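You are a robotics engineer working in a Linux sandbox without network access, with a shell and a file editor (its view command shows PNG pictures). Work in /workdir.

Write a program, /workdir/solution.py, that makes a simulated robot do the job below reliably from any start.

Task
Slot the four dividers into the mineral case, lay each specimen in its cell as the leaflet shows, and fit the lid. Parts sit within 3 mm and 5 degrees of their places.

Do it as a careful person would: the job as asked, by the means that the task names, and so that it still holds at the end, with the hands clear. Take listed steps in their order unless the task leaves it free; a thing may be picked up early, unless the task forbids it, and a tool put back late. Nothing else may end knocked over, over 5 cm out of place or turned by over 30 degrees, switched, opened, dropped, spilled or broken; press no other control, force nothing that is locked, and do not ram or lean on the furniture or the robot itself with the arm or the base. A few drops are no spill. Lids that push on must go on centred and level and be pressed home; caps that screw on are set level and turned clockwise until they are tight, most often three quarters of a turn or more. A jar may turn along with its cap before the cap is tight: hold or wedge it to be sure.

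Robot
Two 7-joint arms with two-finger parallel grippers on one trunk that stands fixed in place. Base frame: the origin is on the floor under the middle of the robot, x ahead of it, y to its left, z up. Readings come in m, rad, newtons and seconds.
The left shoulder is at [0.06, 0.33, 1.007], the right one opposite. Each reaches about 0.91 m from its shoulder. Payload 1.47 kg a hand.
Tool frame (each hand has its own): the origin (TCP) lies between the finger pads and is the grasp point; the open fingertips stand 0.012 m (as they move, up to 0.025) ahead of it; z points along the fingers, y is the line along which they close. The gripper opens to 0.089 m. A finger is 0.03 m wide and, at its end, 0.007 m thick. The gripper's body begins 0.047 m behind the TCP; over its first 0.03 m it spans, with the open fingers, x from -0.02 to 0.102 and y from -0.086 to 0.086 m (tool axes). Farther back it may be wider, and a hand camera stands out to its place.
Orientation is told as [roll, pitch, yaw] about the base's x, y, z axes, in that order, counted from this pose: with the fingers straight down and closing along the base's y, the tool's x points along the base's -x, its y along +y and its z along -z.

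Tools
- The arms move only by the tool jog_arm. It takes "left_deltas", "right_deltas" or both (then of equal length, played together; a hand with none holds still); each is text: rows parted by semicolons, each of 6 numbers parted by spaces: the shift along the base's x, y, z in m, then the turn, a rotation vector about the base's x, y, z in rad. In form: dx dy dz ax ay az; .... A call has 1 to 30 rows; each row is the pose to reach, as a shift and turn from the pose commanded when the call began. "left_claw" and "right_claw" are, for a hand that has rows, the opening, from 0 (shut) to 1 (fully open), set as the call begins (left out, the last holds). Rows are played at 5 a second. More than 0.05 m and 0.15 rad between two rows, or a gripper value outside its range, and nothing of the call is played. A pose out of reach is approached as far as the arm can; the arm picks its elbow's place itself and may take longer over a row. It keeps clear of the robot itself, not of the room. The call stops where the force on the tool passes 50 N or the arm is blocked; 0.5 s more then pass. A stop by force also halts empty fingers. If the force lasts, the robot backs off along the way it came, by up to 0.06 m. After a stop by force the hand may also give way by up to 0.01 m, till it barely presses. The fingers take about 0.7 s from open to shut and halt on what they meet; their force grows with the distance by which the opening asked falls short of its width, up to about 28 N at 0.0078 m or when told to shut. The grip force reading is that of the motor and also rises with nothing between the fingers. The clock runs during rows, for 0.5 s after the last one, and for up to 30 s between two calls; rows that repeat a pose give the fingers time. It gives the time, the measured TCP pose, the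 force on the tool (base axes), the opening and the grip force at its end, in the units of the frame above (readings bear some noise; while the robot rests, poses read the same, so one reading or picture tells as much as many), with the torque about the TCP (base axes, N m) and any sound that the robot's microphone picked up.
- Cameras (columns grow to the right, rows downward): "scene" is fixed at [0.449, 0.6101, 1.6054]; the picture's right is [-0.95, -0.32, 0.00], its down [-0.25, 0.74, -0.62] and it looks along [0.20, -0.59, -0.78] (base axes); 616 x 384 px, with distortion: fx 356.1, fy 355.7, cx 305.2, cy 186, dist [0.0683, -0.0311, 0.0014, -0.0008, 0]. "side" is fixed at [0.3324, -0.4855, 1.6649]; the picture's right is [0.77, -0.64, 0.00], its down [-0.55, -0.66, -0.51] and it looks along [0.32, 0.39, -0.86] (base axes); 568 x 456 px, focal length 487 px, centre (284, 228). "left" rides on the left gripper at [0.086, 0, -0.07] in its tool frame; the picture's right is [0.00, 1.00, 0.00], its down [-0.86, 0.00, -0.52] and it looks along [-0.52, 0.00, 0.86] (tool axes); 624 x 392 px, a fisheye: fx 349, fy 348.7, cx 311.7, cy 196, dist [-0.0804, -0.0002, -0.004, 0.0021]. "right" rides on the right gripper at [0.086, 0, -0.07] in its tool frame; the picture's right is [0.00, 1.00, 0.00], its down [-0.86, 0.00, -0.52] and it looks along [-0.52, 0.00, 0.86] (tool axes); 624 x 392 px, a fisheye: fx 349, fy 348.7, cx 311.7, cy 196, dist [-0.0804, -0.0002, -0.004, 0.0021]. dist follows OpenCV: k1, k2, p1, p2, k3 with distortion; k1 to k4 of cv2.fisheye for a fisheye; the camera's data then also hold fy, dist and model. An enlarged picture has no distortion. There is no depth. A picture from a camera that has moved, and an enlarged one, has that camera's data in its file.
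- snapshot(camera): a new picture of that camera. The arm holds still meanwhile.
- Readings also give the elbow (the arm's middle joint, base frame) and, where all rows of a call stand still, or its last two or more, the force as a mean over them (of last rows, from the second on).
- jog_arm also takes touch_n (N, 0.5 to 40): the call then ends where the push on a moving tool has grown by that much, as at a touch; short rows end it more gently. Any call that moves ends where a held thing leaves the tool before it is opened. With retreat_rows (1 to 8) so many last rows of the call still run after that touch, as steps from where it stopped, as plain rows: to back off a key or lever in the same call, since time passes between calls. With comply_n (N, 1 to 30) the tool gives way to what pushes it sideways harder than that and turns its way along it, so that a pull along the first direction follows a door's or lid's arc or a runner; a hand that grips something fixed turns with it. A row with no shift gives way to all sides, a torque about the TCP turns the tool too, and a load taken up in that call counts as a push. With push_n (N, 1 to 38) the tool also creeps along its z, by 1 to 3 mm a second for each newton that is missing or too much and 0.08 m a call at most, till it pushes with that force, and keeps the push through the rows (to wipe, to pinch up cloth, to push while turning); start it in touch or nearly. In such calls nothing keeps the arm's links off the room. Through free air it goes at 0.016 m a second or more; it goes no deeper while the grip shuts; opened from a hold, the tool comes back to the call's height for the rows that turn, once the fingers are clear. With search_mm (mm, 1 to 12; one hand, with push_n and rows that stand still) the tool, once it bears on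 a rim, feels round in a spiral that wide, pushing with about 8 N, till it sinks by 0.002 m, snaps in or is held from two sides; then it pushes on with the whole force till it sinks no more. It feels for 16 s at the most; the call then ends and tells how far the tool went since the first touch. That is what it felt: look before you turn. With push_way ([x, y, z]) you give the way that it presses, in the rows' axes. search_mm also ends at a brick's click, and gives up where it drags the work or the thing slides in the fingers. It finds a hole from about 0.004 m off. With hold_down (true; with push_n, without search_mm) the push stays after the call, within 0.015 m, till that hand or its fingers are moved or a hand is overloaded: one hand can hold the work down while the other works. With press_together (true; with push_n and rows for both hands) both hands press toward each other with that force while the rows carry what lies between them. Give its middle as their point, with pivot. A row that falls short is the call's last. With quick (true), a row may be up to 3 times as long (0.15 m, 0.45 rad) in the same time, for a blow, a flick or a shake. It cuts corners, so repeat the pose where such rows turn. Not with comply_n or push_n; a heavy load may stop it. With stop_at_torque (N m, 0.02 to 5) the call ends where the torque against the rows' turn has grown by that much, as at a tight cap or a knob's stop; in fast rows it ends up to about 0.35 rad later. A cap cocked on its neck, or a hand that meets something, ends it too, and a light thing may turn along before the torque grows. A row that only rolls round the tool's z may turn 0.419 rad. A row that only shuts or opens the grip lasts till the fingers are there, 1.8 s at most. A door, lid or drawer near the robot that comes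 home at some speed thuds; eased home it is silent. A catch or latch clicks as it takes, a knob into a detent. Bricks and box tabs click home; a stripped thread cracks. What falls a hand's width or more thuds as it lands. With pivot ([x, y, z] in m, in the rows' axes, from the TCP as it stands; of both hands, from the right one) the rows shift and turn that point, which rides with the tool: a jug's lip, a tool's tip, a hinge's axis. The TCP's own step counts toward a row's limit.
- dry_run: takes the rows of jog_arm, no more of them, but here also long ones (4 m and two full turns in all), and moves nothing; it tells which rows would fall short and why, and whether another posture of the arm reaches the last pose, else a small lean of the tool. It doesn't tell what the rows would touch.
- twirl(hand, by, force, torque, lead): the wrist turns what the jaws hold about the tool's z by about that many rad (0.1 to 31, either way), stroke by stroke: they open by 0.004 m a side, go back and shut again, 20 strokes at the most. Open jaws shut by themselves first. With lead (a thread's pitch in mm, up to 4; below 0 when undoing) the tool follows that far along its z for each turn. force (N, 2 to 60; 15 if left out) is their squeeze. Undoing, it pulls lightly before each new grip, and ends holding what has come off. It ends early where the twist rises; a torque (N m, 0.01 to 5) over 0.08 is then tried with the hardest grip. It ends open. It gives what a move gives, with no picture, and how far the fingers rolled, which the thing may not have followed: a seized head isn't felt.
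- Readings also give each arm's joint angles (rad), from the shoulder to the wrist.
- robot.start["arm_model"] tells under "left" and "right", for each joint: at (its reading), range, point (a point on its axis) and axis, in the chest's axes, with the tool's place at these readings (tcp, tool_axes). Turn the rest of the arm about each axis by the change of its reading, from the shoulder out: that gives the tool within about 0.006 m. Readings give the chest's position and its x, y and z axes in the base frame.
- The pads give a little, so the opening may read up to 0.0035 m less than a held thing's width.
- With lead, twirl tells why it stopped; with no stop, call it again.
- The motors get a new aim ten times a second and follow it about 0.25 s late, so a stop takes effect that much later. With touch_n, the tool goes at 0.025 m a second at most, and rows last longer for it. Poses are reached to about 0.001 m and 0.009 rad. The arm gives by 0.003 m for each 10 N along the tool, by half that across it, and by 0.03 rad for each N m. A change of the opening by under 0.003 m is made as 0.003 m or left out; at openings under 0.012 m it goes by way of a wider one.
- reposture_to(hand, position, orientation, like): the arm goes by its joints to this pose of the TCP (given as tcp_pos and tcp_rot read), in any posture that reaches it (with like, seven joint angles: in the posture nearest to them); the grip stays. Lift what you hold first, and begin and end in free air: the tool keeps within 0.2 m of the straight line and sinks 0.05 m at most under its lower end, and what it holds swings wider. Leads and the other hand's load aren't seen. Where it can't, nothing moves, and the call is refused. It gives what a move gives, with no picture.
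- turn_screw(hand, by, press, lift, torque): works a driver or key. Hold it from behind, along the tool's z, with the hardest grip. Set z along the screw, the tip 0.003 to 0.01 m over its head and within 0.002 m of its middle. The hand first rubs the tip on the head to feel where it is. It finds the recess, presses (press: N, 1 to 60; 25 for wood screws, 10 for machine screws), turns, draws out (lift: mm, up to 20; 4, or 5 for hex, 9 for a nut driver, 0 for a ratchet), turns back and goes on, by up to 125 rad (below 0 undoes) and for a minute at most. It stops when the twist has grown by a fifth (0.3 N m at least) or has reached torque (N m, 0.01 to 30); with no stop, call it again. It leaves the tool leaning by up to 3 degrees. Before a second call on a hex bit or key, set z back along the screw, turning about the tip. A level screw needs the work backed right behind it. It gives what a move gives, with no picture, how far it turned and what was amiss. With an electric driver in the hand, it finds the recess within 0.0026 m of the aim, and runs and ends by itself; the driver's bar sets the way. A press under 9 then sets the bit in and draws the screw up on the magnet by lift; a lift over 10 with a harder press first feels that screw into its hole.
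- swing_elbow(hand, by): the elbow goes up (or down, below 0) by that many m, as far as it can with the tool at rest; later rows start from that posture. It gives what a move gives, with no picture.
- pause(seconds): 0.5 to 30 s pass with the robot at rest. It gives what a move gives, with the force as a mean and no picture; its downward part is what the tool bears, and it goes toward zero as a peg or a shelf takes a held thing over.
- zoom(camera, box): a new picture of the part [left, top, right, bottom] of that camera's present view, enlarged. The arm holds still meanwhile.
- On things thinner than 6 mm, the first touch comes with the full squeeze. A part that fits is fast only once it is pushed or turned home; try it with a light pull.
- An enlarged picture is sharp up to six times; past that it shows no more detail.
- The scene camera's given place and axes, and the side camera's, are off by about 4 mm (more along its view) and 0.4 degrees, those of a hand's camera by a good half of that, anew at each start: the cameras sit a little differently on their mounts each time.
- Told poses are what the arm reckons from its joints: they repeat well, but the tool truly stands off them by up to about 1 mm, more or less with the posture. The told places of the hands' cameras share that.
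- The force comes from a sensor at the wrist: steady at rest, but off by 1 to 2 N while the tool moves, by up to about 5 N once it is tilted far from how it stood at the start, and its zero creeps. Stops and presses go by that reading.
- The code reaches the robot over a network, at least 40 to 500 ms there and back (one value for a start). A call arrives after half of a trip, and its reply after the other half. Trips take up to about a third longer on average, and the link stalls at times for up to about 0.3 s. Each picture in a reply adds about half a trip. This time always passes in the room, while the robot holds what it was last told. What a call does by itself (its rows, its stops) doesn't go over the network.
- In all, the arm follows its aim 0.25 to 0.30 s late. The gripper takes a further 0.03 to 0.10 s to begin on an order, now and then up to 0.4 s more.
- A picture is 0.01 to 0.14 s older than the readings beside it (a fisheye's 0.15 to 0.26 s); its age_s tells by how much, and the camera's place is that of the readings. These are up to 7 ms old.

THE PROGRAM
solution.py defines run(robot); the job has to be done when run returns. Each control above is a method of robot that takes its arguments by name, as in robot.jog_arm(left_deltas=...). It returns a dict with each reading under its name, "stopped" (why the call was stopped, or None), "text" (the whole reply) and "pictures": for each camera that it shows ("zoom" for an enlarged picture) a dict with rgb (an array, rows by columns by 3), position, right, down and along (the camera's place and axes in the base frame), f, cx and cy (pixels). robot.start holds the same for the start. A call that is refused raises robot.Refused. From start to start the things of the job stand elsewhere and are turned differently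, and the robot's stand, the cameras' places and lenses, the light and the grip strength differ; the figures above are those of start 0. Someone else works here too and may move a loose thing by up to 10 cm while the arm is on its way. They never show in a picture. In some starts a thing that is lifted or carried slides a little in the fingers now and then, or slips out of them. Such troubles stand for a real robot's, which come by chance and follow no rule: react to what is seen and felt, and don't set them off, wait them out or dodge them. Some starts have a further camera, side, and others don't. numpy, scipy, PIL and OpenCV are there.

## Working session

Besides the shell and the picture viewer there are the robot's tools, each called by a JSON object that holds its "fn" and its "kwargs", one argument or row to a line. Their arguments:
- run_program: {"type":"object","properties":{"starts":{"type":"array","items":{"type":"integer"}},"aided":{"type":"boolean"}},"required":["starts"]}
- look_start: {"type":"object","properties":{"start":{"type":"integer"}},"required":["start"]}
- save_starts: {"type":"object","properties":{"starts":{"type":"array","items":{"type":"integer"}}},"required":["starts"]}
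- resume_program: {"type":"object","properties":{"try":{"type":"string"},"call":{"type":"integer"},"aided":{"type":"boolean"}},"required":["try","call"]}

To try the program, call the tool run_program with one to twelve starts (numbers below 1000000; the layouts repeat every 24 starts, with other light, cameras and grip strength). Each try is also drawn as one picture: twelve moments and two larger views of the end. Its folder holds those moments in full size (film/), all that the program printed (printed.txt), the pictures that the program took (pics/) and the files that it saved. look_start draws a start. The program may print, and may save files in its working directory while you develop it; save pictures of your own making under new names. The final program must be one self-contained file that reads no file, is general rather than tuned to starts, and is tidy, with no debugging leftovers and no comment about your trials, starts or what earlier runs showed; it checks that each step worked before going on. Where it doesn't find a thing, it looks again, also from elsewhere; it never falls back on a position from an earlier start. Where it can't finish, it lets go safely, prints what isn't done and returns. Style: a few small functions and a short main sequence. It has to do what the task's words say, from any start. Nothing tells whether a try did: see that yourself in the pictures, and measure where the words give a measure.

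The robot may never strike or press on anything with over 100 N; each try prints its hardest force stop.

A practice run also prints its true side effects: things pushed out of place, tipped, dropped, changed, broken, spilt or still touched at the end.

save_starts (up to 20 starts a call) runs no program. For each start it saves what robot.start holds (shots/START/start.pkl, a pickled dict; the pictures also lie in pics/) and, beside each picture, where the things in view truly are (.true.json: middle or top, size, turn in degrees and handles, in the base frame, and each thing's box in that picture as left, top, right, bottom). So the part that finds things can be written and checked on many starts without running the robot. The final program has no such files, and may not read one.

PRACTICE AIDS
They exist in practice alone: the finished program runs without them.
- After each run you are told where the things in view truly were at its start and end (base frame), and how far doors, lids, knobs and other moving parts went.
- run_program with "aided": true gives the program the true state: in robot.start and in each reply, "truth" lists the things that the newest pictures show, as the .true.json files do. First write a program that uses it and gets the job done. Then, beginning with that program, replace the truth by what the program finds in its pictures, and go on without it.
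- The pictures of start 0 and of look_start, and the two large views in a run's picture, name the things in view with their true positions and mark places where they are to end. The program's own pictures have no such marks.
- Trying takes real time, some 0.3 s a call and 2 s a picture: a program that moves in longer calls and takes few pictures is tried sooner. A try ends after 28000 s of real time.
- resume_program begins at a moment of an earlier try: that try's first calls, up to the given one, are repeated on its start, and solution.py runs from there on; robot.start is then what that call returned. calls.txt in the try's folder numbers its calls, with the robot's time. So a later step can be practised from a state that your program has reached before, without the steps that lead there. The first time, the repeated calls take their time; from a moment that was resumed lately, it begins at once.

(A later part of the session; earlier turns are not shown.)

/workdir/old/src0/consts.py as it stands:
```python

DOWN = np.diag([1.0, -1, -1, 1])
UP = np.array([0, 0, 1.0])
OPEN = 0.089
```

```bash
cd /workdir; ls; cat build.sh; wc -l src/*.py; cat src/head.py src/consts.py src/geom.py; head -c 1500 src/stones.py
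```

```text
build.sh
old
pics
runs
shots
solution.py
src
start0
tmp
#!/bin/bash
cd /workdir; cat "$@" > solution.py; python3 -c "import ast;ast.parse(open('solution.py').read())"
  133 src/arm.py
   15 src/consts.py
   77 src/geom.py
   16 src/head.py
  291 src/job.py
  207 src/kit.py
   41 src/stones.py
  181 src/view.py
  961 total
"""Fit the dividers, the specimens and the lid into the mineral case.

Every part goes the same way: it is found and measured with the hand cameras, gripped, measured again
in the hand, lowered by touch and looked at in its place. Lengths are in m, poses are 4x4 matrices.
"""
from collections import namedtuple
from copy import copy
from itertools import product

import cv2
import numpy as np
from numpy.linalg import inv, norm
from scipy.ndimage import distance_transform_edt, uniform_filter1d
from scipy.optimize import least_squares
from scipy.spatial import ConvexHull
from scipy.spatial.transform import Rotation

UP = np.array([0, 0, 1.0])
DOWN = np.diag([1.0, -1, -1, 1])
OPEN = 0.089                  # the gripper's full opening
BOARD = 0.748                 # height of the craft board's top; the table is 8 mm lower
FLOOR, RIM = 0.0085, 0.039    # the case's floor and rim above the board
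WARM = np.array([2, 0, -2.0])  # the step in log colour from the board or the table to wood
RANDOM = np.random.default_rng(0)

COLOURS = {
    "board": (87, 97, 115), "table": (157, 150, 149), "lining": (235, 224, 200), "frame": (150, 105, 85),
    "quartz": (240, 236, 232), "malachite": (85, 160, 108), "jasper": (205, 85, 68), "amethyst": (170, 115, 195),
    "sulphur": (238, 222, 90), "sodalite": (105, 120, 190), "calcite": (245, 190, 115), "obsidian": (60, 55, 52),
    "rhodonite": (242, 155, 176)}
PALE = ("lining", "quartz", "calcite", "sulphur")  # what the dividers and the case's lining can look like


# ---------------------------------------------------------------- geometry

def pose(at=(0, 0, 0), turn=(0, 0, 0)):
    """The pose with this position and rotation vector, or a stack of them."""
    at, turn = np.broadcast_arrays(np.array(at, float), np.array(turn, float))
    T = np.zeros(at.shape[:-1] + (4, 4))
    T[..., :3, :3], T[..., :3, 3], T[..., 3, 3] = Rotation.from_rotvec(turn.copy()).as_matrix(), at, 1
    return T


def turn_of(T):
    return Rotation.from_matrix(T[..., :3, :3]).as_rotvec()


def yaw_of(T):
    return np.arctan2(T[..., 1, 0] - T[..., 0, 1], T[..., 0, 0] + T[..., 1, 1])


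def put(T, points):
    return np.asarray(points, float) @ np.swapaxes(T[..., :3, :3], -1, -2) + (T[:, None, :3, 3] if T.ndim > 2 else T[:3, 3])


def nudge(T, shift=(0, 0, 0), turn=(0, 0, 0)):
    """T shifted, and turned about its own origin, along the base's axes."""
    return pose(T[..., :3, 3] + shift, turn) @ pose(-T[..., :3, 3]) @ T


def apart(A, B):
    """The distance and the angle between two poses."""
    return norm(A[:3, 3] - B[:3, 3]), norm(turn_of(inv(A) @ B))


def wrap(angle):
    return (angle + np.pi) % (2 * np.pi) - np.pi


def box(size, middle=(0, 0, 0), step=np.inf):
    """The corners of a box, or a grid of points in it."""
    counts = np.maximum(np.ceil(np.divide(size, step)), 1).astype(int) + 1
    return np.array(list(product(*(np.linspace(-.5, .5, count) for count in counts)))) * size + middle


def frame(size, width, middle):
    """The four bars of a rectangular frame."""
    return [box(np.where(axis, width, size), middle + side * (np.array(size) - width) / 2 * axis)
            for axis in np.eye(3)[:2] for side in (-1, 1)]


def faces(corners):
    """The planes of a convex body, as rows of outward normal and offset."""
    return np.unique(ConvexHull(corners).equations.round(5), axis=0)


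def clearance(points, solids):
    """How far each set of points keeps from the solids and from all that is under them, up to 2 cm."""
    gaps = np.full(points.shape[:-1], 0.02)
    for corners in solids:
        low, high = corners.min(0) - 0.02, corners.max(0) + 0.02
        near = (points < high).all(-1) & (points[..., :2] > low[:2]).all(-1)
        if near.any():
            planes = faces(np.r_[corners, corners * [1, 1, 0]])
            gaps[near] = np.minimum(gaps[near], (points[near] @ planes[:, :3].T + planes[:, 3]).max(-1))
    return gaps.min(-1)


def tool_pose(at, heading, lean=(0, 0)):
    """A hand pointing down: its camera's side faces the heading, its fingers lean along x and y."""
    return pose(at, (lean[1], -lean[0], 0)) @ pose(turn=(0, 0, heading)) @ DOWN


def attitude(T):
    """The heading and the lean of a tool pose."""
    x, y, z = np.moveaxis(T[..., :3, 2], -1, 0)
    ratio = 1 / np.sinc(np.arctan2(np.hypot(x, y), -z) / np.pi)
    return np.stack([yaw_of(T @ DOWN), x * ratio, y * ratio], -1)

# The specimens in the leaflet's order, far row first and from right to left, each with its corners
# (x,y,z in 0.1 mm) as the leaflet shows it lying in its cell.
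SPECIMENS = {
    "quartz": """
        -23,-141,-105 -12,-148,-105 84,-108,-105 96,65,-105 12,147,-105 -73,121,-105 -140,-105,-61 -18,-174,-54
        -7,-176,-55 156,-8,-43 74,147,-56 -18,170,-67 -155,45,-44 -97,-152,34 92,-133,-34 133,-93,31 25,170,24
        -157,-16,44 -59,-78,98 -3,-175,49 135,50,43 74,68,103 -80,141,47 -83,62,93 49,-92,111""",
    "malachite": """
        -121,-57,-105 -5,-142,-105 108,-62,-105 110,43,-105 -19,149,-105 -119,60,-105 -143,-3,-43 -95,-162,-73
        60,-168,-47 137,-11,-44 99,128,-42 38,190,-68 -138,-29,24 -42,-186,19 -35,-191,16 1,180,29 -123,123,27
        -21,-120,104 65,-172,48 148,-12,49 83,136,48 39,90,104 -123,123,43 -128,103,36 -97,20,80 69,-59,113""",
    "jasper": """
        -33,-142,-105 106,76,-105 60,136,-105 -123,-91,-65 -23,-175,-52 113,-120,-61 146,24,-62 40,171,-49
        -83,145,-59 -137,68,-44 -138,67,-60 -141,53,-61 -140,0,20 18,-174,29 125,-86,20 131,90,30 50,163,17
        -100,136,31 -115,-137,48 70,-65,103 126,95,43 126,102,40 -43,-90,117 25,115,110 -82,62,115""",
    "amethyst": """
        -124,-36,-105 -37,-147,-105 72,-124,-105 115,29,-105 34,145,-105 -71,124,-105 -141,-10,-47 -90,-154,-57
        134,-36,-50 98,133,-63 -26,168,-74 -105,-148,27 111,-132,21 -44,185,26 -135,74,28 -26,-109,103 -15,-178,44
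        137,-3,52 77,69,82 72,167,42 -75,76,9
```

```bash
cd /workdir; cat src/view.py
```

```text
# ---------------------------------------------------------------- pictures

def camera_pose(picture):
    axes = Rotation.from_matrix(np.c_[picture["right"], picture["down"], picture["along"]])
    return pose(picture["position"], axes.as_rotvec())


def shade(colour):
    """Colours as two hue terms and a brightness, each in units of how much it varies with the light."""
    red, green, blue = np.moveaxis(np.log(np.add(colour, 12.0)), -1, 0)
    return np.stack([(red - green) / 0.1, (blue - green) / 0.1, (red + green + blue) / 0.8], -1)


def likeness(colour):
    """For each of the known colours, how likely it is that a pixel shows it."""
    miss = ((shade(colour)[..., None, :] - shade(list(COLOURS.values()))) ** 2).sum(-1)
    chance = (1 + miss / 4) ** -4
    return dict(zip(COLOURS, np.moveaxis(chance / chance.sum(-1, keepdims=True), -1, 0)))


class View:
    """An undistorted picture with the pose of its camera and the fingers that stand in it."""

    def __init__(self, picture, mount, hand):
        self.camera, self.hand = camera_pose(picture) @ mount, hand
        self.f, self.centre = picture["f"], np.array([picture["cx"], picture["cy"]]) - 0.5
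        self.rgb = cv2.GaussianBlur(picture["rgb"].astype(np.float32), (0, 0), 0.8)
        self.free = np.ones(self.rgb.shape[:2], np.uint8)

    def pixels(self, points):
        seen = (points - self.camera[:3, 3]) @ self.camera[:3, :3]
        return seen[..., :2] / np.maximum(seen[..., 2:], 1e-3) * self.f + self.centre

    def scale(self, point):
        """Pixels per metre at a point."""
        return self.f / norm(point - self.camera[:3, 3])

    def past(self, solids, points):
        """This view without the fingers and the solids that may stand between the camera and the points."""
        view = copy(self)
        view.free = self.free.copy()
        ends = np.c_[np.r_[points, self.camera[None, :3, 3]], np.ones(len(points) + 1)]
        for corners in self.hand + solids:
            if (ends @ faces(corners).T).min(0).max() < -0.003:
                hull = cv2.convexHull(self.pixels(corners).clip(-2e4, 2e4).astype(np.int32))
                cv2.fillConvexPoly(view.free, hull, 0)
                cv2.polylines(view.free, [hull], True, 0, int(0.003 * self.scale(corners.mean(0))) + 1)
        return view

    def colours(self, pixels):
        """The colours at a 2-d array of pixels, and which of them can be seen."""
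        u, v = np.float32(pixels[..., 0]), np.float32(pixels[..., 1])
        return cv2.remap(self.rgb, u, v, cv2.INTER_LINEAR), cv2.remap(self.free, u, v, cv2.INTER_NEAREST) > 0

    def tangents(self, pixels, normals):
        """The planes through the camera that touch an outline at these pixels: normals and offsets."""
        across = np.c_[normals, -((pixels - self.centre) * normals).sum(1) / self.f] @ self.camera[:3, :3].T
        across /= norm(across, axis=1, keepdims=True)
        return np.c_[across, across @ self.camera[:3, 3]]


def outline(view, T, corners):
    """Points of a convex body on its outline in the picture, their pixels and outward normals."""
    ring = corners[cv2.convexHull(np.float32(view.pixels(put(T, corners))), returnPoints=False)[:, 0]]
    ends = view.pixels(put(T, ring))
    sides = np.roll(ends, -1, 0) - ends
    lengths = norm(sides, axis=1)
    counts = np.clip(1.5 * np.sqrt(lengths) - 2, 0, 40).astype(int)
    side = np.repeat(np.arange(len(ring)), counts)
    share = np.concatenate([(np.arange(n) + 1) / (n + 1) for n in counts])[:, None]
    points = ring[side] * (1 - share) + np.roll(ring, -1, 0)[side] * share
    return points, view.pixels(put(T, points)), sides[side, ::-1] * [1, -1] / lengths[side, None]


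def edges(view, T, corners, tint, reach):
    """Search across a body's outline for where its tint ends, or any colour if it has none.

    Gives the outline's points, the pixels found for them, the normals and how clear each edge is.
    """
    points, pixels, normals = outline(view, T, corners)
    n = int(np.clip(reach * view.scale(put(T, corners).mean(0)), 2, 60)) + 5
    if len(points):
        colour, seen = view.colours(pixels[:, None] + np.arange(-n, n + 1)[:, None] * normals[:, None])
        keep = seen[:, n - 5:n + 6].all(1)
    if not len(points) or not keep.any():
        return points[:0], pixels[:0], normals[:0], np.zeros(0)
    colour, seen, rows = colour[keep], seen[keep], np.arange(keep.sum())
    level = uniform_filter1d(np.log(colour + 12), 3, axis=1)
    change = level[:, :-8] - level[:, 8:]
    drop = np.clip(3 * norm(change, axis=2) if tint is None else change @ tint, 0, 1) * seen[:, :-8] * seen[:, 8:]
    steep = norm(colour[:, 3:-5] - colour[:, 5:-3], axis=2)
    at = (np.sqrt(steep) * drop)[:, 1:-1].argmax(1) + 1
    for _ in range(2):
        at = np.clip(at + np.argmax([steep[rows, at + i] for i in (-1, 0, 1)], 0) - 1, 1, 2 * n - 9)
    before, peak, after = (steep[rows, at + i] for i in (-1, 0, 1))
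    fine = np.clip((after - before) / np.maximum(2 * (2 * peak - before - after), 1e-6), -1, 1)
    found = pixels[keep] + (at + fine + 4 - n)[:, None] * normals[keep]
    return points[keep], found, normals[keep], drop[rows, at]


def fit(views, T, marks, slack, reaches):
    """Move the pose T until the outlines of its marks, (corners, tint), lie on edges in the views.

    slack is how far T may be off, as shifts along and turns about its own axes; the cameras of all but
    the last view may be a little off too. Gives the pose and the share of outline that is borne out.
    """
    start, slack = T, np.r_[slack, np.full(3 * len(views) - 3, 0.0005), 0, 0, 0]
    step, shifts = 0 * slack, np.zeros((len(views), 3))
    for reach in reaches:
        rows = []
        for (index, view), (corners, tint) in product(enumerate(views), marks):
            points, found, normals, clear = edges(view, nudge(T, shifts[index]), corners, tint, reach)
            rows.append(np.c_[points, view.tangents(found, normals), clear, np.full(len(clear), index)])
        rows = np.vstack(rows)
        points, across, (offset, clear, index) = rows[:, :3], rows[:, 3:6], rows[:, 6:].T
        if len(points) < 12:
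            return start, 0.0
        own = (np.eye(len(views))[index.astype(int), :, None] * across[:, None]).reshape(len(points), -1)
        for _ in range(4):
            miss = (put(T, points) * across).sum(1) + own @ shifts.ravel() - offset
            slope = np.c_[across @ start[:3, :3], np.cross(points, across @ T[:3, :3]), own] * slack
            weight = (clear > 0.3) * clear / (1 + (miss / (reach / 4)) ** 2) ** 2 / (reach / 2) ** 2
            step -= np.linalg.solve(slope.T * weight @ slope + np.eye(len(step)), slope.T @ (weight * miss) + step)
            shift, turn, *shifts = (step * slack).reshape(-1, 3)
            T, shifts = start @ pose(shift, turn), np.array(shifts)
    return T, np.mean((abs(miss) < reach / 2) & (clear > 0.3))


def ring(size, width, weight):
    """A stencil of four strips along the inside of a rectangle's sides."""
    return [(np.ptp(bar, axis=0)[:2], bar.mean(0)[:2], weight / 4) for bar in frame((*size, 0), width, 0)]


def match(chart, stencil, yaw, step):
    """Slide a turned stencil of weighted rectangles, (size, middle, weight), over a chart."""
    half = int(max(norm(np.abs(middle) + np.divide(size, 2)) for size, middle, _ in stencil) / step) + 1
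    cells, kernel = np.dstack(np.mgrid[-half:half + 1, -half:half + 1]) * step @ pose(turn=yaw * UP)[:2, :2], 0
    for size, middle, weight in stencil:
        mask = np.clip((np.divide(size, 2) - abs(cells - middle)) / step + 0.5, 0, 1).prod(-1)
        kernel = kernel + weight * mask / mask.sum()
    return cv2.filter2D(np.float32(chart), -1, kernel, borderType=cv2.BORDER_REPLICATE)


class Chart:
    """Several views laid together as one map of the table's colours, seen from straight above."""
    step = 0.002
    cells = np.stack(np.meshgrid(np.arange(0.44, 0.94, step), np.arange(-0.72, 0.66, step), [BOARD + 0.018],
                                 indexing="ij"), -1)[:, :, 0]

    def __init__(self, views):
        self.maps, total = dict.fromkeys(COLOURS, 0), 0
        for view in views:
            colour, seen = view.past([], self.cells[::40, ::40].reshape(-1, 3)).colours(view.pixels(self.cells))
            shown = colour[seen & (self.cells[..., 0] < 0.84)]
            board = np.median(shown[np.argsort(shown[:, 0] - shown[:, 2])[:len(shown) // 8]], axis=0)
            colour = colour * np.clip(COLOURS["board"] / board, 0.7, 1.4)
            weight = seen / norm(self.cells - view.camera[:3, 3], axis=2) ** 16
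            self.maps = {name: self.maps[name] + weight * like for name, like in likeness(colour).items()}
            total = total + weight
        nearest = tuple(distance_transform_edt(total == 0, return_indices=True)[1])
        self.maps = {name: like[nearest] / total[nearest] for name, like in self.maps.items()}

    def under(self, solids):
        """Which cells lie under or close beside these solids."""
        mask = np.zeros(self.cells.shape[:2], np.uint8)
        for corners in solids:
            cv2.fillConvexPoly(mask, cv2.convexHull(np.int32((corners - self.cells[0, 0])[:, 1::-1] / self.step)), 1)
        return cv2.dilate(mask, np.ones((7, 7)))

    def find(self, part, chance):
        """The pose at which all of a part's stencils match best, weighed by each cell's chance, or None."""
        chart = sum(self.maps[name] for name in part.colours)
        scores = chance * np.array([np.min([match(chart, stencil, yaw, self.step) for stencil in part.stencils], 0)
                                    for yaw in part.yaws])
        turn, row, column = np.unravel_index(scores.argmax(), scores.shape)
        self.score = scores.max()
        if scores.max() > 0.05:
            return pose([*self.cells[row, column, :2], BOARD + part.height], part.yaws[turn] * UP)
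        return None
```

```bash
cd /workdir; cat src/kit.py
```

```text
# ---------------------------------------------------------------- the parts

Grips = namedtuple("Grips", "take hold width cost")  # tool poses on a part: as it is taken and once it is held


def draw(low, high):
    return RANDOM.uniform(low, high, 6000)


def pinch(heading, pitch, tips, width):
    """Tool poses, turned and pitched about the closing line, with the middle of the fingertips at these points."""
    return pose(tips, np.outer(heading, UP)) @ pose(turn=np.outer(-pitch, (0, 1, 0))) @ DOWN @ pose(-tip(width) * UP)


class Part:
    """A rigid thing: its convex solids, what shows of it, its places in the case and where it was last seen."""
    yaws = np.radians(np.arange(-90, 90, 3))
    distance, span = 0.26, 0.34               # how it is looked at
    slack = (0.01, 0.01, 0.01, 0.05, 0.05, 0.05)
    reaches = (0.012, 0.006, 0.003, 0.0015, 0.001)
    proof = 0.55                              # the share of its outline that has to be seen
    pose = None

    def bodies(self):
        return [] if self.pose is None else [put(self.pose, corners) for corners in self.solids]

    def screens(self):
        """The solids that hide what is behind them."""
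        return self.bodies()

    def guesses(self, views):
        return [self.pose]

    def measure(self, views):
        """The pose that explains the views best, and how well."""
        fits = [fit(views, T, self.marks, self.slack, self.reaches) for T in self.guesses(views)]
        best = max(fits, key=lambda result: result[1])
        return max([best, fit(views, best[0], self.marks, self.slack, self.reaches[1:])], key=lambda result: result[1])

    def refine(self, view, slack):
        """The pose within this slack of the last one that explains a view, and how well."""
        return fit([view], self.pose, self.marks, slack, self.reaches[1:])


class Board(Part):
    """The craft board, with the table, the leaflet behind it and the bench on its right."""
    name, colours, height = "board", ["board"], 0.0
    stencils = [ring((0.32, 0.78), 0.012, 1) + ring((0.344, 0.804), 0.012, -1)]
    yaws = np.radians(np.arange(-30, 31, 2))
    slack = (0.02, 0.02, 0.001, 0.001, 0.001, 0.05)
    marks = [(box((0.32, 0.78, 0.008), (0, 0, -0.004)), -3 * WARM)]
    solids = [marks[0][0], box((2, 2, 0.01), (0, 0, -0.013)), box((0.8, 0.4, 0.18), (0.28, -0.78, 0.08)),
              np.r_[box((0.2, 1.1, 0), (0.29, 0, 0)), box((0.05, 0.5, 0), (0.37, 0, 0.28))]]
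    area = box((0.39, 1.1, 0.01), (-0.01, 0, 0))

    def screens(self):
        return []


class Case(Part):
    name, colours, height = "case", PALE, 0.0
    cells = list(product((0.06, 0, -0.06), (-0.068, 0, 0.068)))
    stencils = [ring((0.176, 0.2), 0.03, 1) + ring((0.206, 0.23), 0.015, -1)]
    slack = (0.01, 0.01, 0.008, 0.02, 0.02, 0.05)
    solids = frame((0.198, 0.222, RIM), 0.011, (0, 0, RIM / 2)) + [box((0.198, 0.222, FLOOR), (0, 0, FLOOR / 2))]

    def __init__(self):
        self.marks = [(box((0.198, 0.222, RIM), (0, 0, RIM / 2)), WARM)]
        for name, cell in list(zip(SPECIMENS, self.cells))[1:]:
            step = np.log(np.add(COLOURS[name], 12) / np.add(COLOURS["lining"], 12))
            self.marks.append((box((0.0141, 0.0238, 0), (*cell, 0.009)), 1.5 * step / (step @ step)))

    def guesses(self, views):
        return [self.pose @ pose(turn=turn * UP) for turn in (0, np.pi)]


class Divider(Part):
    colours, height = PALE, 0.012
    slack = (0.01, 0.01, 0.01, 0.3, 0.1, 0.05)
    slide = (0.004, 0.0005, 0.003, 0.003, 0.05, 0.005)  # how it may shift in the fingers
    release, elbowroom = 0.012, 0.01
    hover, lead, press = 0.045, 0.022, 6.0   # height of the last look, depth of its guides, force to seat it

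    def __init__(self, name, length, middle, yaw):
        self.name, self.length = name, length
        self.places = [pose((*middle, FLOOR + self.height), (yaw + turn) * UP) for turn in (0, np.pi)]
        self.solids = [box((length, 0.004, 0.024))]
        self.marks = [(self.solids[0], None), (box((length, 0.004, 0), (0, 0, 0.012)), None)]
        thirds = [[((length / 3, width), (along, across), weight) for width, across, weight in
                   ((0.006, 0, 0.8), (0.024, 0, 0.3), (0.004, -0.02, -0.55), (0.004, 0.02, -0.55))]
                  for along in (-length / 3, 0, length / 3)]
        ends = [[((length, 0.006), (0, 0), 0.5), ((0.01, 0.006), (side * (length / 2 - 0.006), 0), 0.5),
                 ((0.01, 0.006), (side * (length / 2 + 0.008), 0), -0.5)] for side in (-1, 1)]
        self.stencils = thirds + ends

    def guesses(self, views):
        return [self.pose] + [nudge(self.pose, rise * UP) @ pose((0, across, 0), (roll, 0, 0)) for rise, across, roll in
                              product((-0.008, 0.005, 0.028), (-0.005, 0.005), np.arange(4) * np.pi / 4)]

    def grips(self, start):
        """Pinches on its faces. A leaning hand tips the divider, which its holder allows by 0.12 rad."""
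        pitch, lean, along = draw(-0.25, 0.6), draw(-0.4, 0.4) * (draw(0, 1) > 0.5), draw(-0.012, 0.012)
        height = draw(-0.009, 0.004) + 0.015 * abs(np.sin(pitch))
        holds = pinch(np.pi * (draw(0, 1) > 0.5), pitch, np.c_[along, 0 * along, height], 0.004)
        middle = height / 2 + 0.006
        pivot = np.outer(middle - (middle + 0.012) * 0.12 / np.maximum(abs(lean), 0.12), UP)
        takes = pose(pivot, np.outer(lean, (1, 0, 0))) @ pose(-pivot) @ holds
        costs = 12 * abs(lean) + 30 * abs(along) + 100 * abs(height + 0.006 - 0.02 * abs(lean)) + abs(pitch - 0.25)
        return Grips(takes, holds, 0.004 + 0 * pitch, costs + 1e3 * (height > 0.006))

    def holders(self):
        """The blocks on the board between which it stands at first."""
        return [put(self.pose, box((0.024, 0.022, 0.008), (side * (self.length / 2 - 0.028), 0, -0.008)))
                for side in (-1, 1)]


class Lid(Part):
    name, colours, height = "lid", ["frame"], 0.013
    places = [pose((0, 0, RIM + 0.008), turn * UP) for turn in (0, np.pi)]
    stencils = [ring((0.198, 0.222), 0.02, 1) + ring((0.158, 0.182), 0.01, -0.5) + ring((0.218, 0.242), 0.01, -0.5)]
    slack = (0.01, 0.01, 0.01, 0.1, 0.1, 0.05)
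    slide = (0.003, 0.003, 0.003, 0.05, 0.05, 0.05)
    release, elbowroom = 0.012, 0.0
    hover, lead, press = 0.045, 0.003, 15.0
    solids = [box((0.198, 0.222, 0.013), (0, 0, -0.0065)), box((0.02, 0.02, 0.02), (0, 0, 0.01))]
    marks = [(box((0.198, 0.222, 0.008), (0, 0, -0.004)), WARM), (box((0.1594, 0.1834, 0)), -WARM)]

    def screens(self):
        bars = frame((0.198, 0.222, 0.013), 0.02, (0, 0, -0.0065))
        return [] if self.pose is None else [put(self.pose, corners) for corners in bars + self.solids[1:]]

    def guesses(self, views):
        return [nudge(self.pose, rise * UP, turn * UP) for rise in (0, 0.035) for turn in (0, np.pi / 2)]

    def grips(self, start):
        """Pinches on its knob."""
        heading, pitch = draw(-np.pi, np.pi), draw(-0.2, 0.6)
        ahead = 0.007 * np.tan(pitch)
        tips = np.c_[ahead * np.cos(heading), ahead * np.sin(heading), 0.002 + 0.015 * abs(np.sin(pitch))]
        holds = pinch(heading, pitch, tips, 0.02)
        return Grips(holds, holds, 0.02 + 0 * pitch, abs(pitch))


class Specimen(Part):
    height, yaws = 0.0105, [0.0]
    distance, span = 0.19, 0.1
    stencils = [[((0.026, 0.026), (0, 0), 1.5), ((0.056, 0.056), (0, 0), -1.5)]]
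    slack = (0.004, 0.004, 0.004, 0.15, 0.15, 0.2)
    reaches, proof = (0.003, 0.002, 0.001, 0.0007, 0.0005), 0.66
    slide = (0.003, 0.003, 0.003, 0.15, 0.15, 0.15)
    release, elbowroom = 0.004, 0.04
    hover, lead, press = 0.045, 0.0, 0.0
    turns = np.r_[Rotation.from_rotvec(np.outer(np.arange(0, 6.28, 0.05), UP)).as_matrix(),
                  Rotation.random(30000, random_state=1).as_matrix()]

    def __init__(self, name, cell):
        self.name, self.colours = name, [name]
        self.places = [pose((cell[0] + 0.003, cell[1], FLOOR + self.height))]
        self.solids = [np.array([corner.split(",") for corner in SPECIMENS[name].split()], float) / 1e4]
        self.marks = [(self.solids[0], None)]

    def silhouette(self, view):
        """The planes that touch the specimen's outline, where its colour shows near its last place."""
        scale = view.scale(self.pose[:3, 3])
        grid = np.dstack(np.mgrid[-30:31, -30:31]) * 0.001
        colour, seen = view.colours(view.pixels(self.pose[:3, 3]) + grid * scale)
        score = cv2.GaussianBlur(likeness(colour)[self.name] * seen, (0, 0), 7) - 3 * norm(grid, axis=2)
        middle = view.pixels(self.pose[:3, 3]) + grid.reshape(-1, 2)[score.argmax()] * scale
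        grid = np.dstack(np.meshgrid(np.arange(-90, 91), np.arange(-90, 91))) * 0.0003
        colour, seen = view.colours(middle + grid * scale)
        radius, level = norm(grid, axis=2), np.log(colour + 12)
        labels = np.uint8(np.select([radius < 0.005, ~seen, radius < 0.014, radius < 0.025], [1, 0, 3, 2]))
        grey = level.mean(2, keepdims=True)
        cv2.grabCut(np.uint8(np.clip(128 + 45 * (grey - 4.5) + 170 * (level - grey), 0, 255)), labels, None,
                    np.zeros((1, 65)), np.zeros((1, 65)), 3, cv2.GC_INIT_WITH_MASK)
        inside = cv2.morphologyEx(labels & 1, cv2.MORPH_OPEN, cv2.getStructuringElement(cv2.MORPH_ELLIPSE, (7, 7)))
        blobs = cv2.connectedComponents(inside)[1]
        pixels = middle + grid[blobs == blobs[90, 90]] * scale
        normals = pose(turn=np.outer(np.arange(0, 6.28, 0.2), UP))[:, :2, 0]
        return view.tangents(pixels[(pixels @ normals.T).argmax(0)], normals)

    def guesses(self, views):
        """The last pose, and the turns of the specimen that best fill its silhouettes."""
        planes = np.vstack([self.silhouette(view) for view in views])
        across, offset = planes[:, :3], planes[:, 3] - planes[:, :3] @ self.pose[:3, 3]
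        gaps = offset - np.vstack([(across @ turns @ self.solids[0].T).max(2) for turns in np.array_split(self.turns, 20)])
        shifts = gaps @ across @ inv(across.T @ across + 0.02 * np.eye(3))
        miss = np.minimum(abs(gaps - shifts @ across.T), 0.001).mean(1)
        best = np.r_[np.argsort(miss[:126])[:2], np.argsort(miss)[:8]]
        return [self.pose, *pose(self.pose[:3, 3] + shifts[best], Rotation.from_matrix(self.turns[best]).as_rotvec())]

    def grips(self, start):
        """Grips from all sides, best where the corners that the pads meet lie opposite each other."""
        turns = pose(turn=turn_of(inv(start))) @ pinch(draw(-np.pi, np.pi), draw(-0.6, 1.05) * draw(0.3, 1.1), (0, 0, 0), 0)
        turns = turns @ pose(turn=np.outer(draw(-0.4, 0.4) * draw(0, 1), (1, 0, 0)))
        corners = self.solids[0] @ turns[:, :3, :3]
        across = corners[..., 1]
        weights = [np.exp(side * across / 0.0005)[..., None] for side in (-1, 1)]
        near, far = [(weight * corners).sum(1) / weight.sum(1) for weight in weights]
        width, aside, beyond = np.ptp(across, axis=1), draw(-0.009, 0.009), draw(0.002, 0.012)
        turns[:, :3, 3] = 0
        holds = turns @ pose(np.c_[(near + far)[:, 0] / 2 + aside, across.max(1) - width / 2,
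                                   np.maximum(near, far)[:, 2] + beyond - tip(width)])
        costs = norm((far - near)[:, ::2], axis=1) / 0.006 + 40 * abs(aside) + 150 * np.maximum(0.005 - beyond, 0)
        return Grips(holds, holds, width, costs)
```

```bash
cd /workdir; cat src/arm.py src/job.py
```

```text
# ---------------------------------------------------------------- arms

def tip(width):
    """How far the fingertips stand ahead of the TCP at this opening."""
    return 0.025 - 2.5 * (width - 0.018) ** 2


def fingers(width, step=np.inf):
    """The convex pieces of both fingers in the tool's frame, at one opening or at each of several."""
    width = np.asarray(width)[..., None]
    return [box(size, step=step) + np.stack([0 * width, side * (width / 2 + out), tip(width) - back], -1)
            for side in (-1, 1) for size, out, back in (((0.030, 0.007, 0.037), 0.0035, 0.0185),
                                                        ((0.015, 0.0055, 0.030), 0.00975, 0.022),
                                                        ((0.024, 0.022, 0.040), 0.010, 0.055))]


def hand(T, widths):
    """Points all over the fingers, the gripper's body and the wrist, for a stack of tool poses."""
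    body = np.r_[box((0.122, 0.172, 0.06), (0.041, 0, -0.077), 0.045), box((0.11, 0.11, 0.2), (0, 0, -0.2), 0.07)]
    pieces = fingers(widths + np.zeros(len(T)), (0.005, 0.012, 0.008))
    return np.concatenate([put(T, np.concatenate(pieces, 1)), put(T, body)], 1)


def raised(T, height):
    return nudge(T, max(0, height - T[2, 3]) * UP)


class Arm:
    """One arm with its gripper and its camera."""

    def __init__(self, robot, side):
        self.robot, self.side, self.sign = robot, side, 1 if side == "left" else -1
        self.shoulder = np.array([0.06, 0.33 * self.sign, 0]) + robot.start["chest position"]
        self.read(robot.start)
        self.lens, self.mount, self.parked = robot.start["pictures"][side], np.eye(4), False
        self.camera = inv(self.pose) @ camera_pose(self.lens)

    def read(self, reply):
        self.pose = pose(reply[self.side + "_tcp_pos"])
        self.pose[:3, :3] = Rotation.from_euler("xyz", reply[self.side + "_tcp_rot"]).as_matrix() * [-1, 1, -1]
        self.width, self.roll = reply[self.side + "_width"], reply[self.side + "_joint angles"][6]
        return reply

    def bearing(self, point):
        return np.arctan2(point[..., 1] - self.shoulder[1], point[..., 0] - self.shoulder[0])

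    def room(self, T):
        """How far tool poses stay within the arm's reach and the wrist's travel; below 0 is beyond."""
        along = T[..., :3, 2]
        span = T[..., :3, 3] - 0.2468 * along - self.shoulder
        axial = (span * along).sum(-1)
        out = span - axial[..., None] * along
        stretch = np.hypot(axial, norm(out, axis=-1) - 0.076)
        roll = np.arctan2((out * T[..., :3, 1]).sum(-1), (out * T[..., :3, 0]).sum(-1))
        bend = 2 * stretch - 0.245 - np.arcsin(axial / norm(span, axis=-1))
        return np.min([0.644 - stretch, (2.75 - abs(roll)) / 10, (bend - 0.2) / 10], axis=0)

    def jog(self, poses, width=None, **how):
        """Play tool poses as rows; tells whether the arm got to the last one."""
        self.parked = False
        if width is not None:
            how[self.side + "_claw"] = float(np.clip(width / OPEN, 0, 1))
        for first in range(0, len(poses), 30):
            part = poses[first:first + 30]
            rows = [np.r_[T[:3, 3] - self.pose[:3, 3], turn_of(T @ inv(self.pose))] for T in part]
            how[self.side + "_deltas"] = ";".join(" ".join(f"{value:.5f}" for value in row) for row in rows)
            stopped = self.read(self.robot.jog_arm(**how))["stopped"]
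            distance, angle = apart(self.pose, part[-1])
            if stopped or distance > 0.005 or angle > 0.02:
                return False
        return True

    def move(self, *goals, pace=1.0, **how):
        """Go through tool poses in straight lines, turning the way that the wrist can."""
        rows, last = [], np.r_[self.pose[:3, 3], attitude(self.pose)]
        middle = self.bearing(last) + self.sign * self.roll
        last[3] = middle + wrap(last[3] - middle)
        for goal in goals:
            new = np.r_[goal[:3, 3], attitude(goal)]
            new[3] = self.bearing(new) + wrap(new[3] - self.bearing(new))
            step = new - last
            count = int(max(norm(step[:3]) / 0.028, (abs(step[3]) + norm(step[4:])) / 0.08) / pace) + 1
            rows += [last + step * (1 - np.cos(np.pi * (i + 1) / count)) / 2 for i in range(count)]
            last = new
        return self.jog([tool_pose(row[:3], row[3], row[4:]) for row in rows + [last]], **how)

    def travel(self, goal, **how):
        """Go to a pose with empty fingers, over all that stands on the table."""
        return any(self.move(raised(self.pose, 0.84), raised(goal, 0.84), goal, **how) for _ in range(2))

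    def lower(self, goal, force, step=0.00125):
        """Go straight down to a pose until the hand feels this force; tells how far above it it ended."""
        height = self.pose[2, 3] - goal[2, 3]
        heights = np.linspace(height, 0, int(abs(height) / step) + 2)
        self.jog(nudge(goal, np.outer(heights, UP)), touch_n=force)
        return self.pose[2, 3] - goal[2, 3]

    def open_to(self, width):
        self.jog([self.pose] * 2, width)

    def park(self):
        if not self.parked:
            self.travel(tool_pose((0.3, 0.62 * self.sign, 1.06), 0.9 * self.sign))
        self.parked = True

    def zoom(self, frame):
        return self.robot.zoom(camera=self.side, box=frame)["pictures"]["zoom"]

    def look(self, point=None, span=None):
        """An enlarged view of what lies within this span about a point, or else the camera's whole view."""
        size = np.array(self.lens["rgb"].shape[1::-1])
        middle = half = size / 2
        if span:
            seen = put(inv(self.pose @ self.camera), point)
            half = np.clip(np.arctan(span / 2 / norm(seen)) * self.lens["f"], 52, 190)
            middle = np.clip(seen[:2] / norm(seen) * 1.03 * self.lens["f"] + middle, half, size - half)
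        picture = self.zoom([int(v) for v in np.r_[middle - half, middle + half]])
        self.pose = camera_pose(picture) @ inv(self.camera)
        return View(picture, self.mount, [put(self.pose, piece) for piece in fingers(self.width)])

    def vantage(self, point, distance, roll, lean, solids=()):
        """A pose within reach and clear of the solids from which the camera looks at a point.

        roll and lean, the attitude wished for, count from the arm's bearing.
        """
        for back, more in product((0, 0.05, 0.1, 0.2), sorted(np.arange(-0.4, 0.8, 0.04), key=abs)):
            T = pose(turn=self.bearing(point) * UP) @ tool_pose((0, 0, 0), roll, (lean + more, 0))
            T = nudge(T, point - put(T @ self.camera, (distance + back) * UP))
            if self.room(T) > 0.008 and clearance(hand(T[None], OPEN), solids)[0] > 0.019:
                return T
        return raised(self.pose, 1.0)


# ---------------------------------------------------------------- the job

Move = namedtuple("Move", "cost arm goal take hold width opening")


class Job:
    """The robot's two arms and what they know of the things on the table."""

    def __init__(self, robot):
        self.arms = [Arm(robot, "left"), Arm(robot, "right")]
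        self.board, self.case, self.lid = Board(), Case(), Lid()
        self.dividers = [Divider("far long divider", 0.207, (0.03, 0), np.pi / 2),
                         Divider("near long divider", 0.207, (-0.03, 0), np.pi / 2),
                         Divider("left short divider", 0.183, (0, 0.034), 0),
                         Divider("right short divider", 0.183, (0, -0.034), 0)]
        self.specimens = [Specimen(name, cell) for name, cell in zip(SPECIMENS, Case.cells)]
        self.things = [self.case, self.lid, *self.dividers, *self.specimens]
        self.holders, self.sweeps, self.seated = [], 0, []

    def use(self, arm):
        """Get the other arm out of this one's way."""
        self.arms[arm is self.arms[0]].park()
        return arm

    def solids(self, but=None):
        return [body for thing in [self.board, *self.things] if thing is not but for body in thing.bodies()] + self.holders

    def upon(self, part, view):
        """A view without what hides a part."""
        screens = [body for thing in self.things if thing is not part for body in thing.screens()]
        return view.past(screens, np.vstack(part.bodies()))

    # finding things

    def sweep(self):
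        """Look down on the whole table, from other places each time."""
        views, shift = [], (0, 0.06, -0.06)[self.sweeps % 3]
        self.sweeps += 1
        for arm in sorted(self.arms, key=lambda arm: arm.parked):
            for y in 0.46, 0.26, 0.07:
                point = np.array([0.645 + shift, (y + shift / 2) * arm.sign, BOARD])
                self.use(arm).travel(arm.vantage(point, 0.36, 8 * shift - arm.bearing(point), 0.42), width=OPEN)
                views.append(arm.look(point, 1.0))
        return views

    def spot(self, part, chart, wrong=()):
        """Give a part the pose at which the chart shows it best."""
        chance = chart.under([put(self.board.pose, self.board.area)]) * (1.0 - chart.under(wrong))
        for thing in self.things:
            if thing is not part:
                chance *= 1 - chart.under(thing.bodies()) * (1 if isinstance(thing, Divider) and isinstance(part, Divider) else 0.6)
        part.pose = chart.find(part, chance)

    def survey(self):
        """Find roughly where everything lies that is not yet in the case."""
        views = self.sweep()
        chart, loose = Chart(views), [thing for thing in self.things if thing not in self.seated]
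        if self.board.pose is None:
            self.board.pose = chart.find(self.board, 1)
            self.board.pose, _ = self.board.measure([self.upon(self.board, view) for view in views])
        for thing in loose:
            thing.pose = None
        for thing in loose:
            self.spot(thing, chart)

    def views(self, part, rolls=(-1.2, 0, 1.2)):
        """Look at a part from several sides; the case is measured along with what lies in it."""
        point, inside = part.pose[:3, 3], part is not self.case and apart(part.pose, self.case.pose)[0] < 0.12
        arm = min(self.arms, key=lambda arm: norm(point - arm.shoulder) + 0.15 * inside * arm.parked)
        views = []
        for roll in sorted(rolls, reverse=bool(arm.sign * arm.roll > 0)):
            self.use(arm).travel(arm.vantage(point, part.distance, roll, 0.1 if roll else 0.3, self.solids()), width=OPEN)
            views.append(arm.look(point, part.span))
        if inside:
            self.follow_case(arm.look(self.case.pose[:3, 3], 1.0))
        return views

    def measure(self, part):
        """Measure a part near where it was last seen; tells whether it is there."""
        views = self.views(part)
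        T, support = part.measure([self.upon(part, view) for view in views])
        if support > part.proof:
            self.settle(part, T)
        return support > part.proof

    def settle(self, part, T):
        """Note a new pose of a part; what is seated goes along with the case."""
        if part is self.case:
            for other in self.seated:
                if other is not part:
                    other.pose = T @ inv(part.pose) @ other.pose
            T = pose([*T[:2, 3], BOARD], yaw_of(T) * UP)
        part.pose = T

    def follow_case(self, view):
        """Bring the case's pose up to date from a view; tells whether it is still about there."""
        T, support = self.case.refine(self.upon(self.case, view), (0.003, 0.003, 0.0003, 0.001, 0.001, 0.01))
        if support > 0.5:
            self.settle(self.case, T)
        return support > 0.5

    def locate(self, part):
        """Measure a part, and search the table for it if it is not where it was."""
        if part.pose is not None and self.measure(part):
            return True
        for _ in range(3):
            chart, wrong = Chart(self.sweep()), []
            for _ in range(2):
                self.spot(part, chart, wrong)
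                if part.pose is None:
                    break
                if self.measure(part):
                    return True
                wrong += part.bodies()
        return False

    def calibrate(self, arm):
        """Find how the camera truly sits on the hand, from views of the case that have to agree."""
        sights, case, point = [], self.case, self.case.pose[:3, 3]
        for roll, lean in (1.3, 0.1), (0, 0.55), (0, 0), (-1.3, 0.1), (-2.4, 0.1):
            self.use(arm).travel(arm.vantage(point, 0.25, roll * arm.sign, lean, self.solids()), width=OPEN)
            view = arm.look(point, 0.32)
            T, support = case.measure([self.upon(case, view)])
            if support > 0.7:
                sights.append((view.camera, inv(view.camera) @ T))
        if len(sights) < 4:
            return False
        corners, start = box((0.15, 0.15, 0)), pose([*point[:2], BOARD], yaw_of(T) * UP)

        def misses(x):
            level = put(start @ pose([*x[6:8], 0], x[8] * UP), corners)
            seen = [put(camera @ pose(x[:3], x[3:6]) @ sight, corners) - level for camera, sight in sights]
            return np.r_[np.ravel(seen), 0.2 * x[:6]]
        x = least_squares(misses, np.zeros(9)).x
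        arm.mount, case.pose = arm.mount @ pose(x[:3], x[3:6]), start @ pose([*x[6:8], 0], x[8] * UP)
        return misses(x).std() < 0.001

    def prepare(self):
        """Get to know the table and both cameras; tells whether the case was found."""
        self.survey()
        self.holders = [block for divider in self.dividers if divider.pose is not None for block in divider.holders()]
        self.seated.append(self.case)
        arms = sorted(self.arms, key=lambda arm: arm.parked)
        return all(any(self.case.pose is not None and self.calibrate(arm) or not self.locate(self.case) and False
                       for _ in range(3)) for arm in arms)

    # choosing how to move a part

    def plan(self, part, start, goals):
        """The best way for one of the arms to bring a part from a pose to one of the goals, or None."""
        grips, solids, moves = part.grips(start), self.solids(part), []
        for arm, goal in product(self.arms, goals):
            ends = start @ grips.take, goal @ grips.hold
            room = np.min([arm.room(nudge(T, rise * UP)) for T in ends for rise in (0, 0.06)], axis=0)
            costs = grips.cost + 60 * np.maximum(0.015 - room, 0) + 0.2 * arm.parked
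            costs += sum(2 * (1 + T[:, 2, 2]) + 20 * T[:, 2, 1] ** 2 * isinstance(part, Specimen) for T in ends)
            best = np.argsort(np.where(room > 0.001, costs, np.inf))[:min(900, (room > 0.001).sum())]
            gaps = clearance(hand(ends[1][best], grips.width[best] + part.release), solids)
            costs[best] += 800 * np.maximum(0.002 - gaps, 0)
            best = best[gaps > -0.0005]
            best = best[np.argsort(costs[best])[:100]]
            for extra, worry in (0.024, 0), (0.012, 0.3), (0.005, 1):
                gaps = clearance(hand(ends[0][best], grips.width[best] + extra), solids)
                moves += [Move(costs[i] + worry + 500 * max(0.003 - gap, 0), arm, goal, grips.take[i], grips.hold[i],
                               grips.width[i], grips.width[i] + extra) for i, gap in zip(best, gaps) if gap > 0]
        return min(moves, key=lambda move: move.cost, default=None)

    def rests(self, part, turn):
        """Free places on the board for a part that is turned so, the handiest first."""
        corners = put(turn, np.vstack(part.solids))
        spots = put(self.board.pose, box((0.26, 0.7, 0), step=0.02))
        spots = spots[np.argsort(norm(spots - (0.5, 0, 0), axis=1))]
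        low, high = np.vstack(part.solids).min(0), np.vstack(part.solids).max(0)
        area = put(turn, box(high - low + part.elbowroom, (high + low) / 2, 0.015)) * (1, 1, 0) + 0.004 * UP
        free = clearance(spots[:, None] + area, self.solids(part)[2:]) > 0.008
        return [nudge(turn, spot - corners[:, 2].min() * UP) for spot in spots[free][:40:8]]

    def route(self, part):
        """The next move for a part: to its place, or else to a rest from where that is easier."""
        goals = [self.case.pose @ place for place in part.places]
        move = self.plan(part, part.pose, goals)
        if move:
            return move, True
        tipping = np.cross(part.pose[:3, 2], UP)
        tilt = np.arctan2(norm(tipping), part.pose[2, 2])
        for righting, share in product((1.4, 0.9) if tilt > 0.9 else (tilt,), (1, 0.5, 0)):
            turn = pose(turn=tipping / (norm(tipping) + 1e-9) * min(tilt, righting)) @ pose(turn=turn_of(part.pose))
            turn = nudge(turn, turn=share * min((wrap(yaw_of(goal) - yaw_of(turn)) for goal in goals), key=abs) * UP)
            for rest in self.rests(part, turn):
                move = self.plan(part, part.pose, [rest])
                if move and (tilt > righting or self.plan(part, rest, goals)):
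                    return move, False
        return None, False

    # moving a part

    def take(self, part, move):
        """Grip a part and lift it; tells whether it is in the hand."""
        arm = self.use(move.arm)
        if not arm.travel(nudge(part.pose @ move.take, 0.05 * UP), width=move.opening):
            return False
        view = self.upon(part, arm.look(part.pose[:3, 3], part.span))
        T, support = part.refine(view, (0.002, 0.002, 0.0005, 0.005, 0.005, 0.02))
        if support < 0.5:
            return False
        part.pose = T
        if arm.lower(T @ move.take, 3.0, 0.003) > 0.003 and arm.lower(T @ move.take, 3.0) > 0.003:
            arm.move(nudge(arm.pose, 0.05 * UP))
            self.survey()
            return False
        arm.open_to(0)
        if -0.003 < arm.width - move.width < 0.005:
            arm.move(nudge(arm.pose, 0.05 * UP), pace=0.5)
            return True
        self.let_go(arm, move.opening)
        return False

    def let_go(self, arm, width):
        arm.open_to(width)
        arm.move(nudge(arm.pose, 0.05 * UP), pace=0.7)

    def sight(self, part, arm, held):
        """Measure how a part lies in the fingers, and where the case is; gives the part's pose in the tool's frame."""
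        wide = arm.look() if part.span > 0.2 else arm.look(self.case.pose[:3, 3], 1.0)
        part.pose = arm.pose @ held
        view = self.upon(part, wide if part.span > 0.2 else arm.look(part.pose[:3, 3], 0.07))
        T, support = part.refine(view, part.slide)
        if support < 0.8 and isinstance(part, Specimen):
            T, support = max([(T, support), part.measure([view])], key=lambda result: result[1])
        if support > 0.5:
            part.pose = T
        return inv(arm.pose) @ part.pose, self.follow_case(wide)

    def deliver(self, part, move, seating):
        """Carry the part that is in the hand to the move's goal, lower it by touch and let it go."""
        arm, held, place = move.arm, inv(move.hold), inv(self.case.pose) @ move.goal
        for attempt in range(8):
            goal = self.case.pose @ place if seating else move.goal
            over = nudge(goal @ inv(held), (part.hover + (0 if seating else 0.01)) * UP)
            arm.move(raised(arm.pose, over[2, 3]), over, pace=0.7)
            part.pose = arm.pose @ held
            if arm.width < move.width / 2:
                return
            held, seen = self.sight(part, arm, held)
            end = (self.case.pose @ place if seating else move.goal) @ inv(held)
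            arm.move(nudge(end, (part.hover - 0.011 if seating else 0.02) * UP))
            left = arm.lower(nudge(end, -0.003 * UP), 2.0) - 0.003
            if seating and left < part.lead and part.press:
                left = arm.lower(nudge(end, -0.008 * UP), part.press, 0.001) - 0.008
            if left < 0.0025 or not seating or arm.width < move.width / 2:
                break
        part.pose = arm.pose @ held
        self.let_go(arm, move.width + part.release)

    def in_place(self, part, share=1.0):
        """Whether a part is where it belongs, within this share of the tolerance."""
        for place in part.places:
            goal, corners = self.case.pose @ place, part.solids[0]
            distance, angle = apart(part.pose, goal)
            if max(distance / 0.003, angle / np.radians(5), norm(put(part.pose, corners) - put(goal, corners), axis=1).max() / 0.004) < share:
                return True
        return False

    def install(self, part):
        """Bring a part to its place and see that it is there."""
        if part in self.seated:
            self.seated.remove(part)
        for attempt in range(10):
            if not self.locate(part):
                return False
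            if self.in_place(part, 0.7 if attempt < 5 else 1.0):
                self.seated.append(part)
                return True
            move, seating = self.route(part)
            if move is None:
                return False
            if self.take(part, move):
                self.deliver(part, move, seating)
        return False


def run(robot):
    job = Job(robot)
    job.prepare()
    for part in job.dividers + job.specimens + [job.lid]:
        if not job.install(part):
            print("Not done:", part.name)
    for arm in job.arms:
        arm.park()
```

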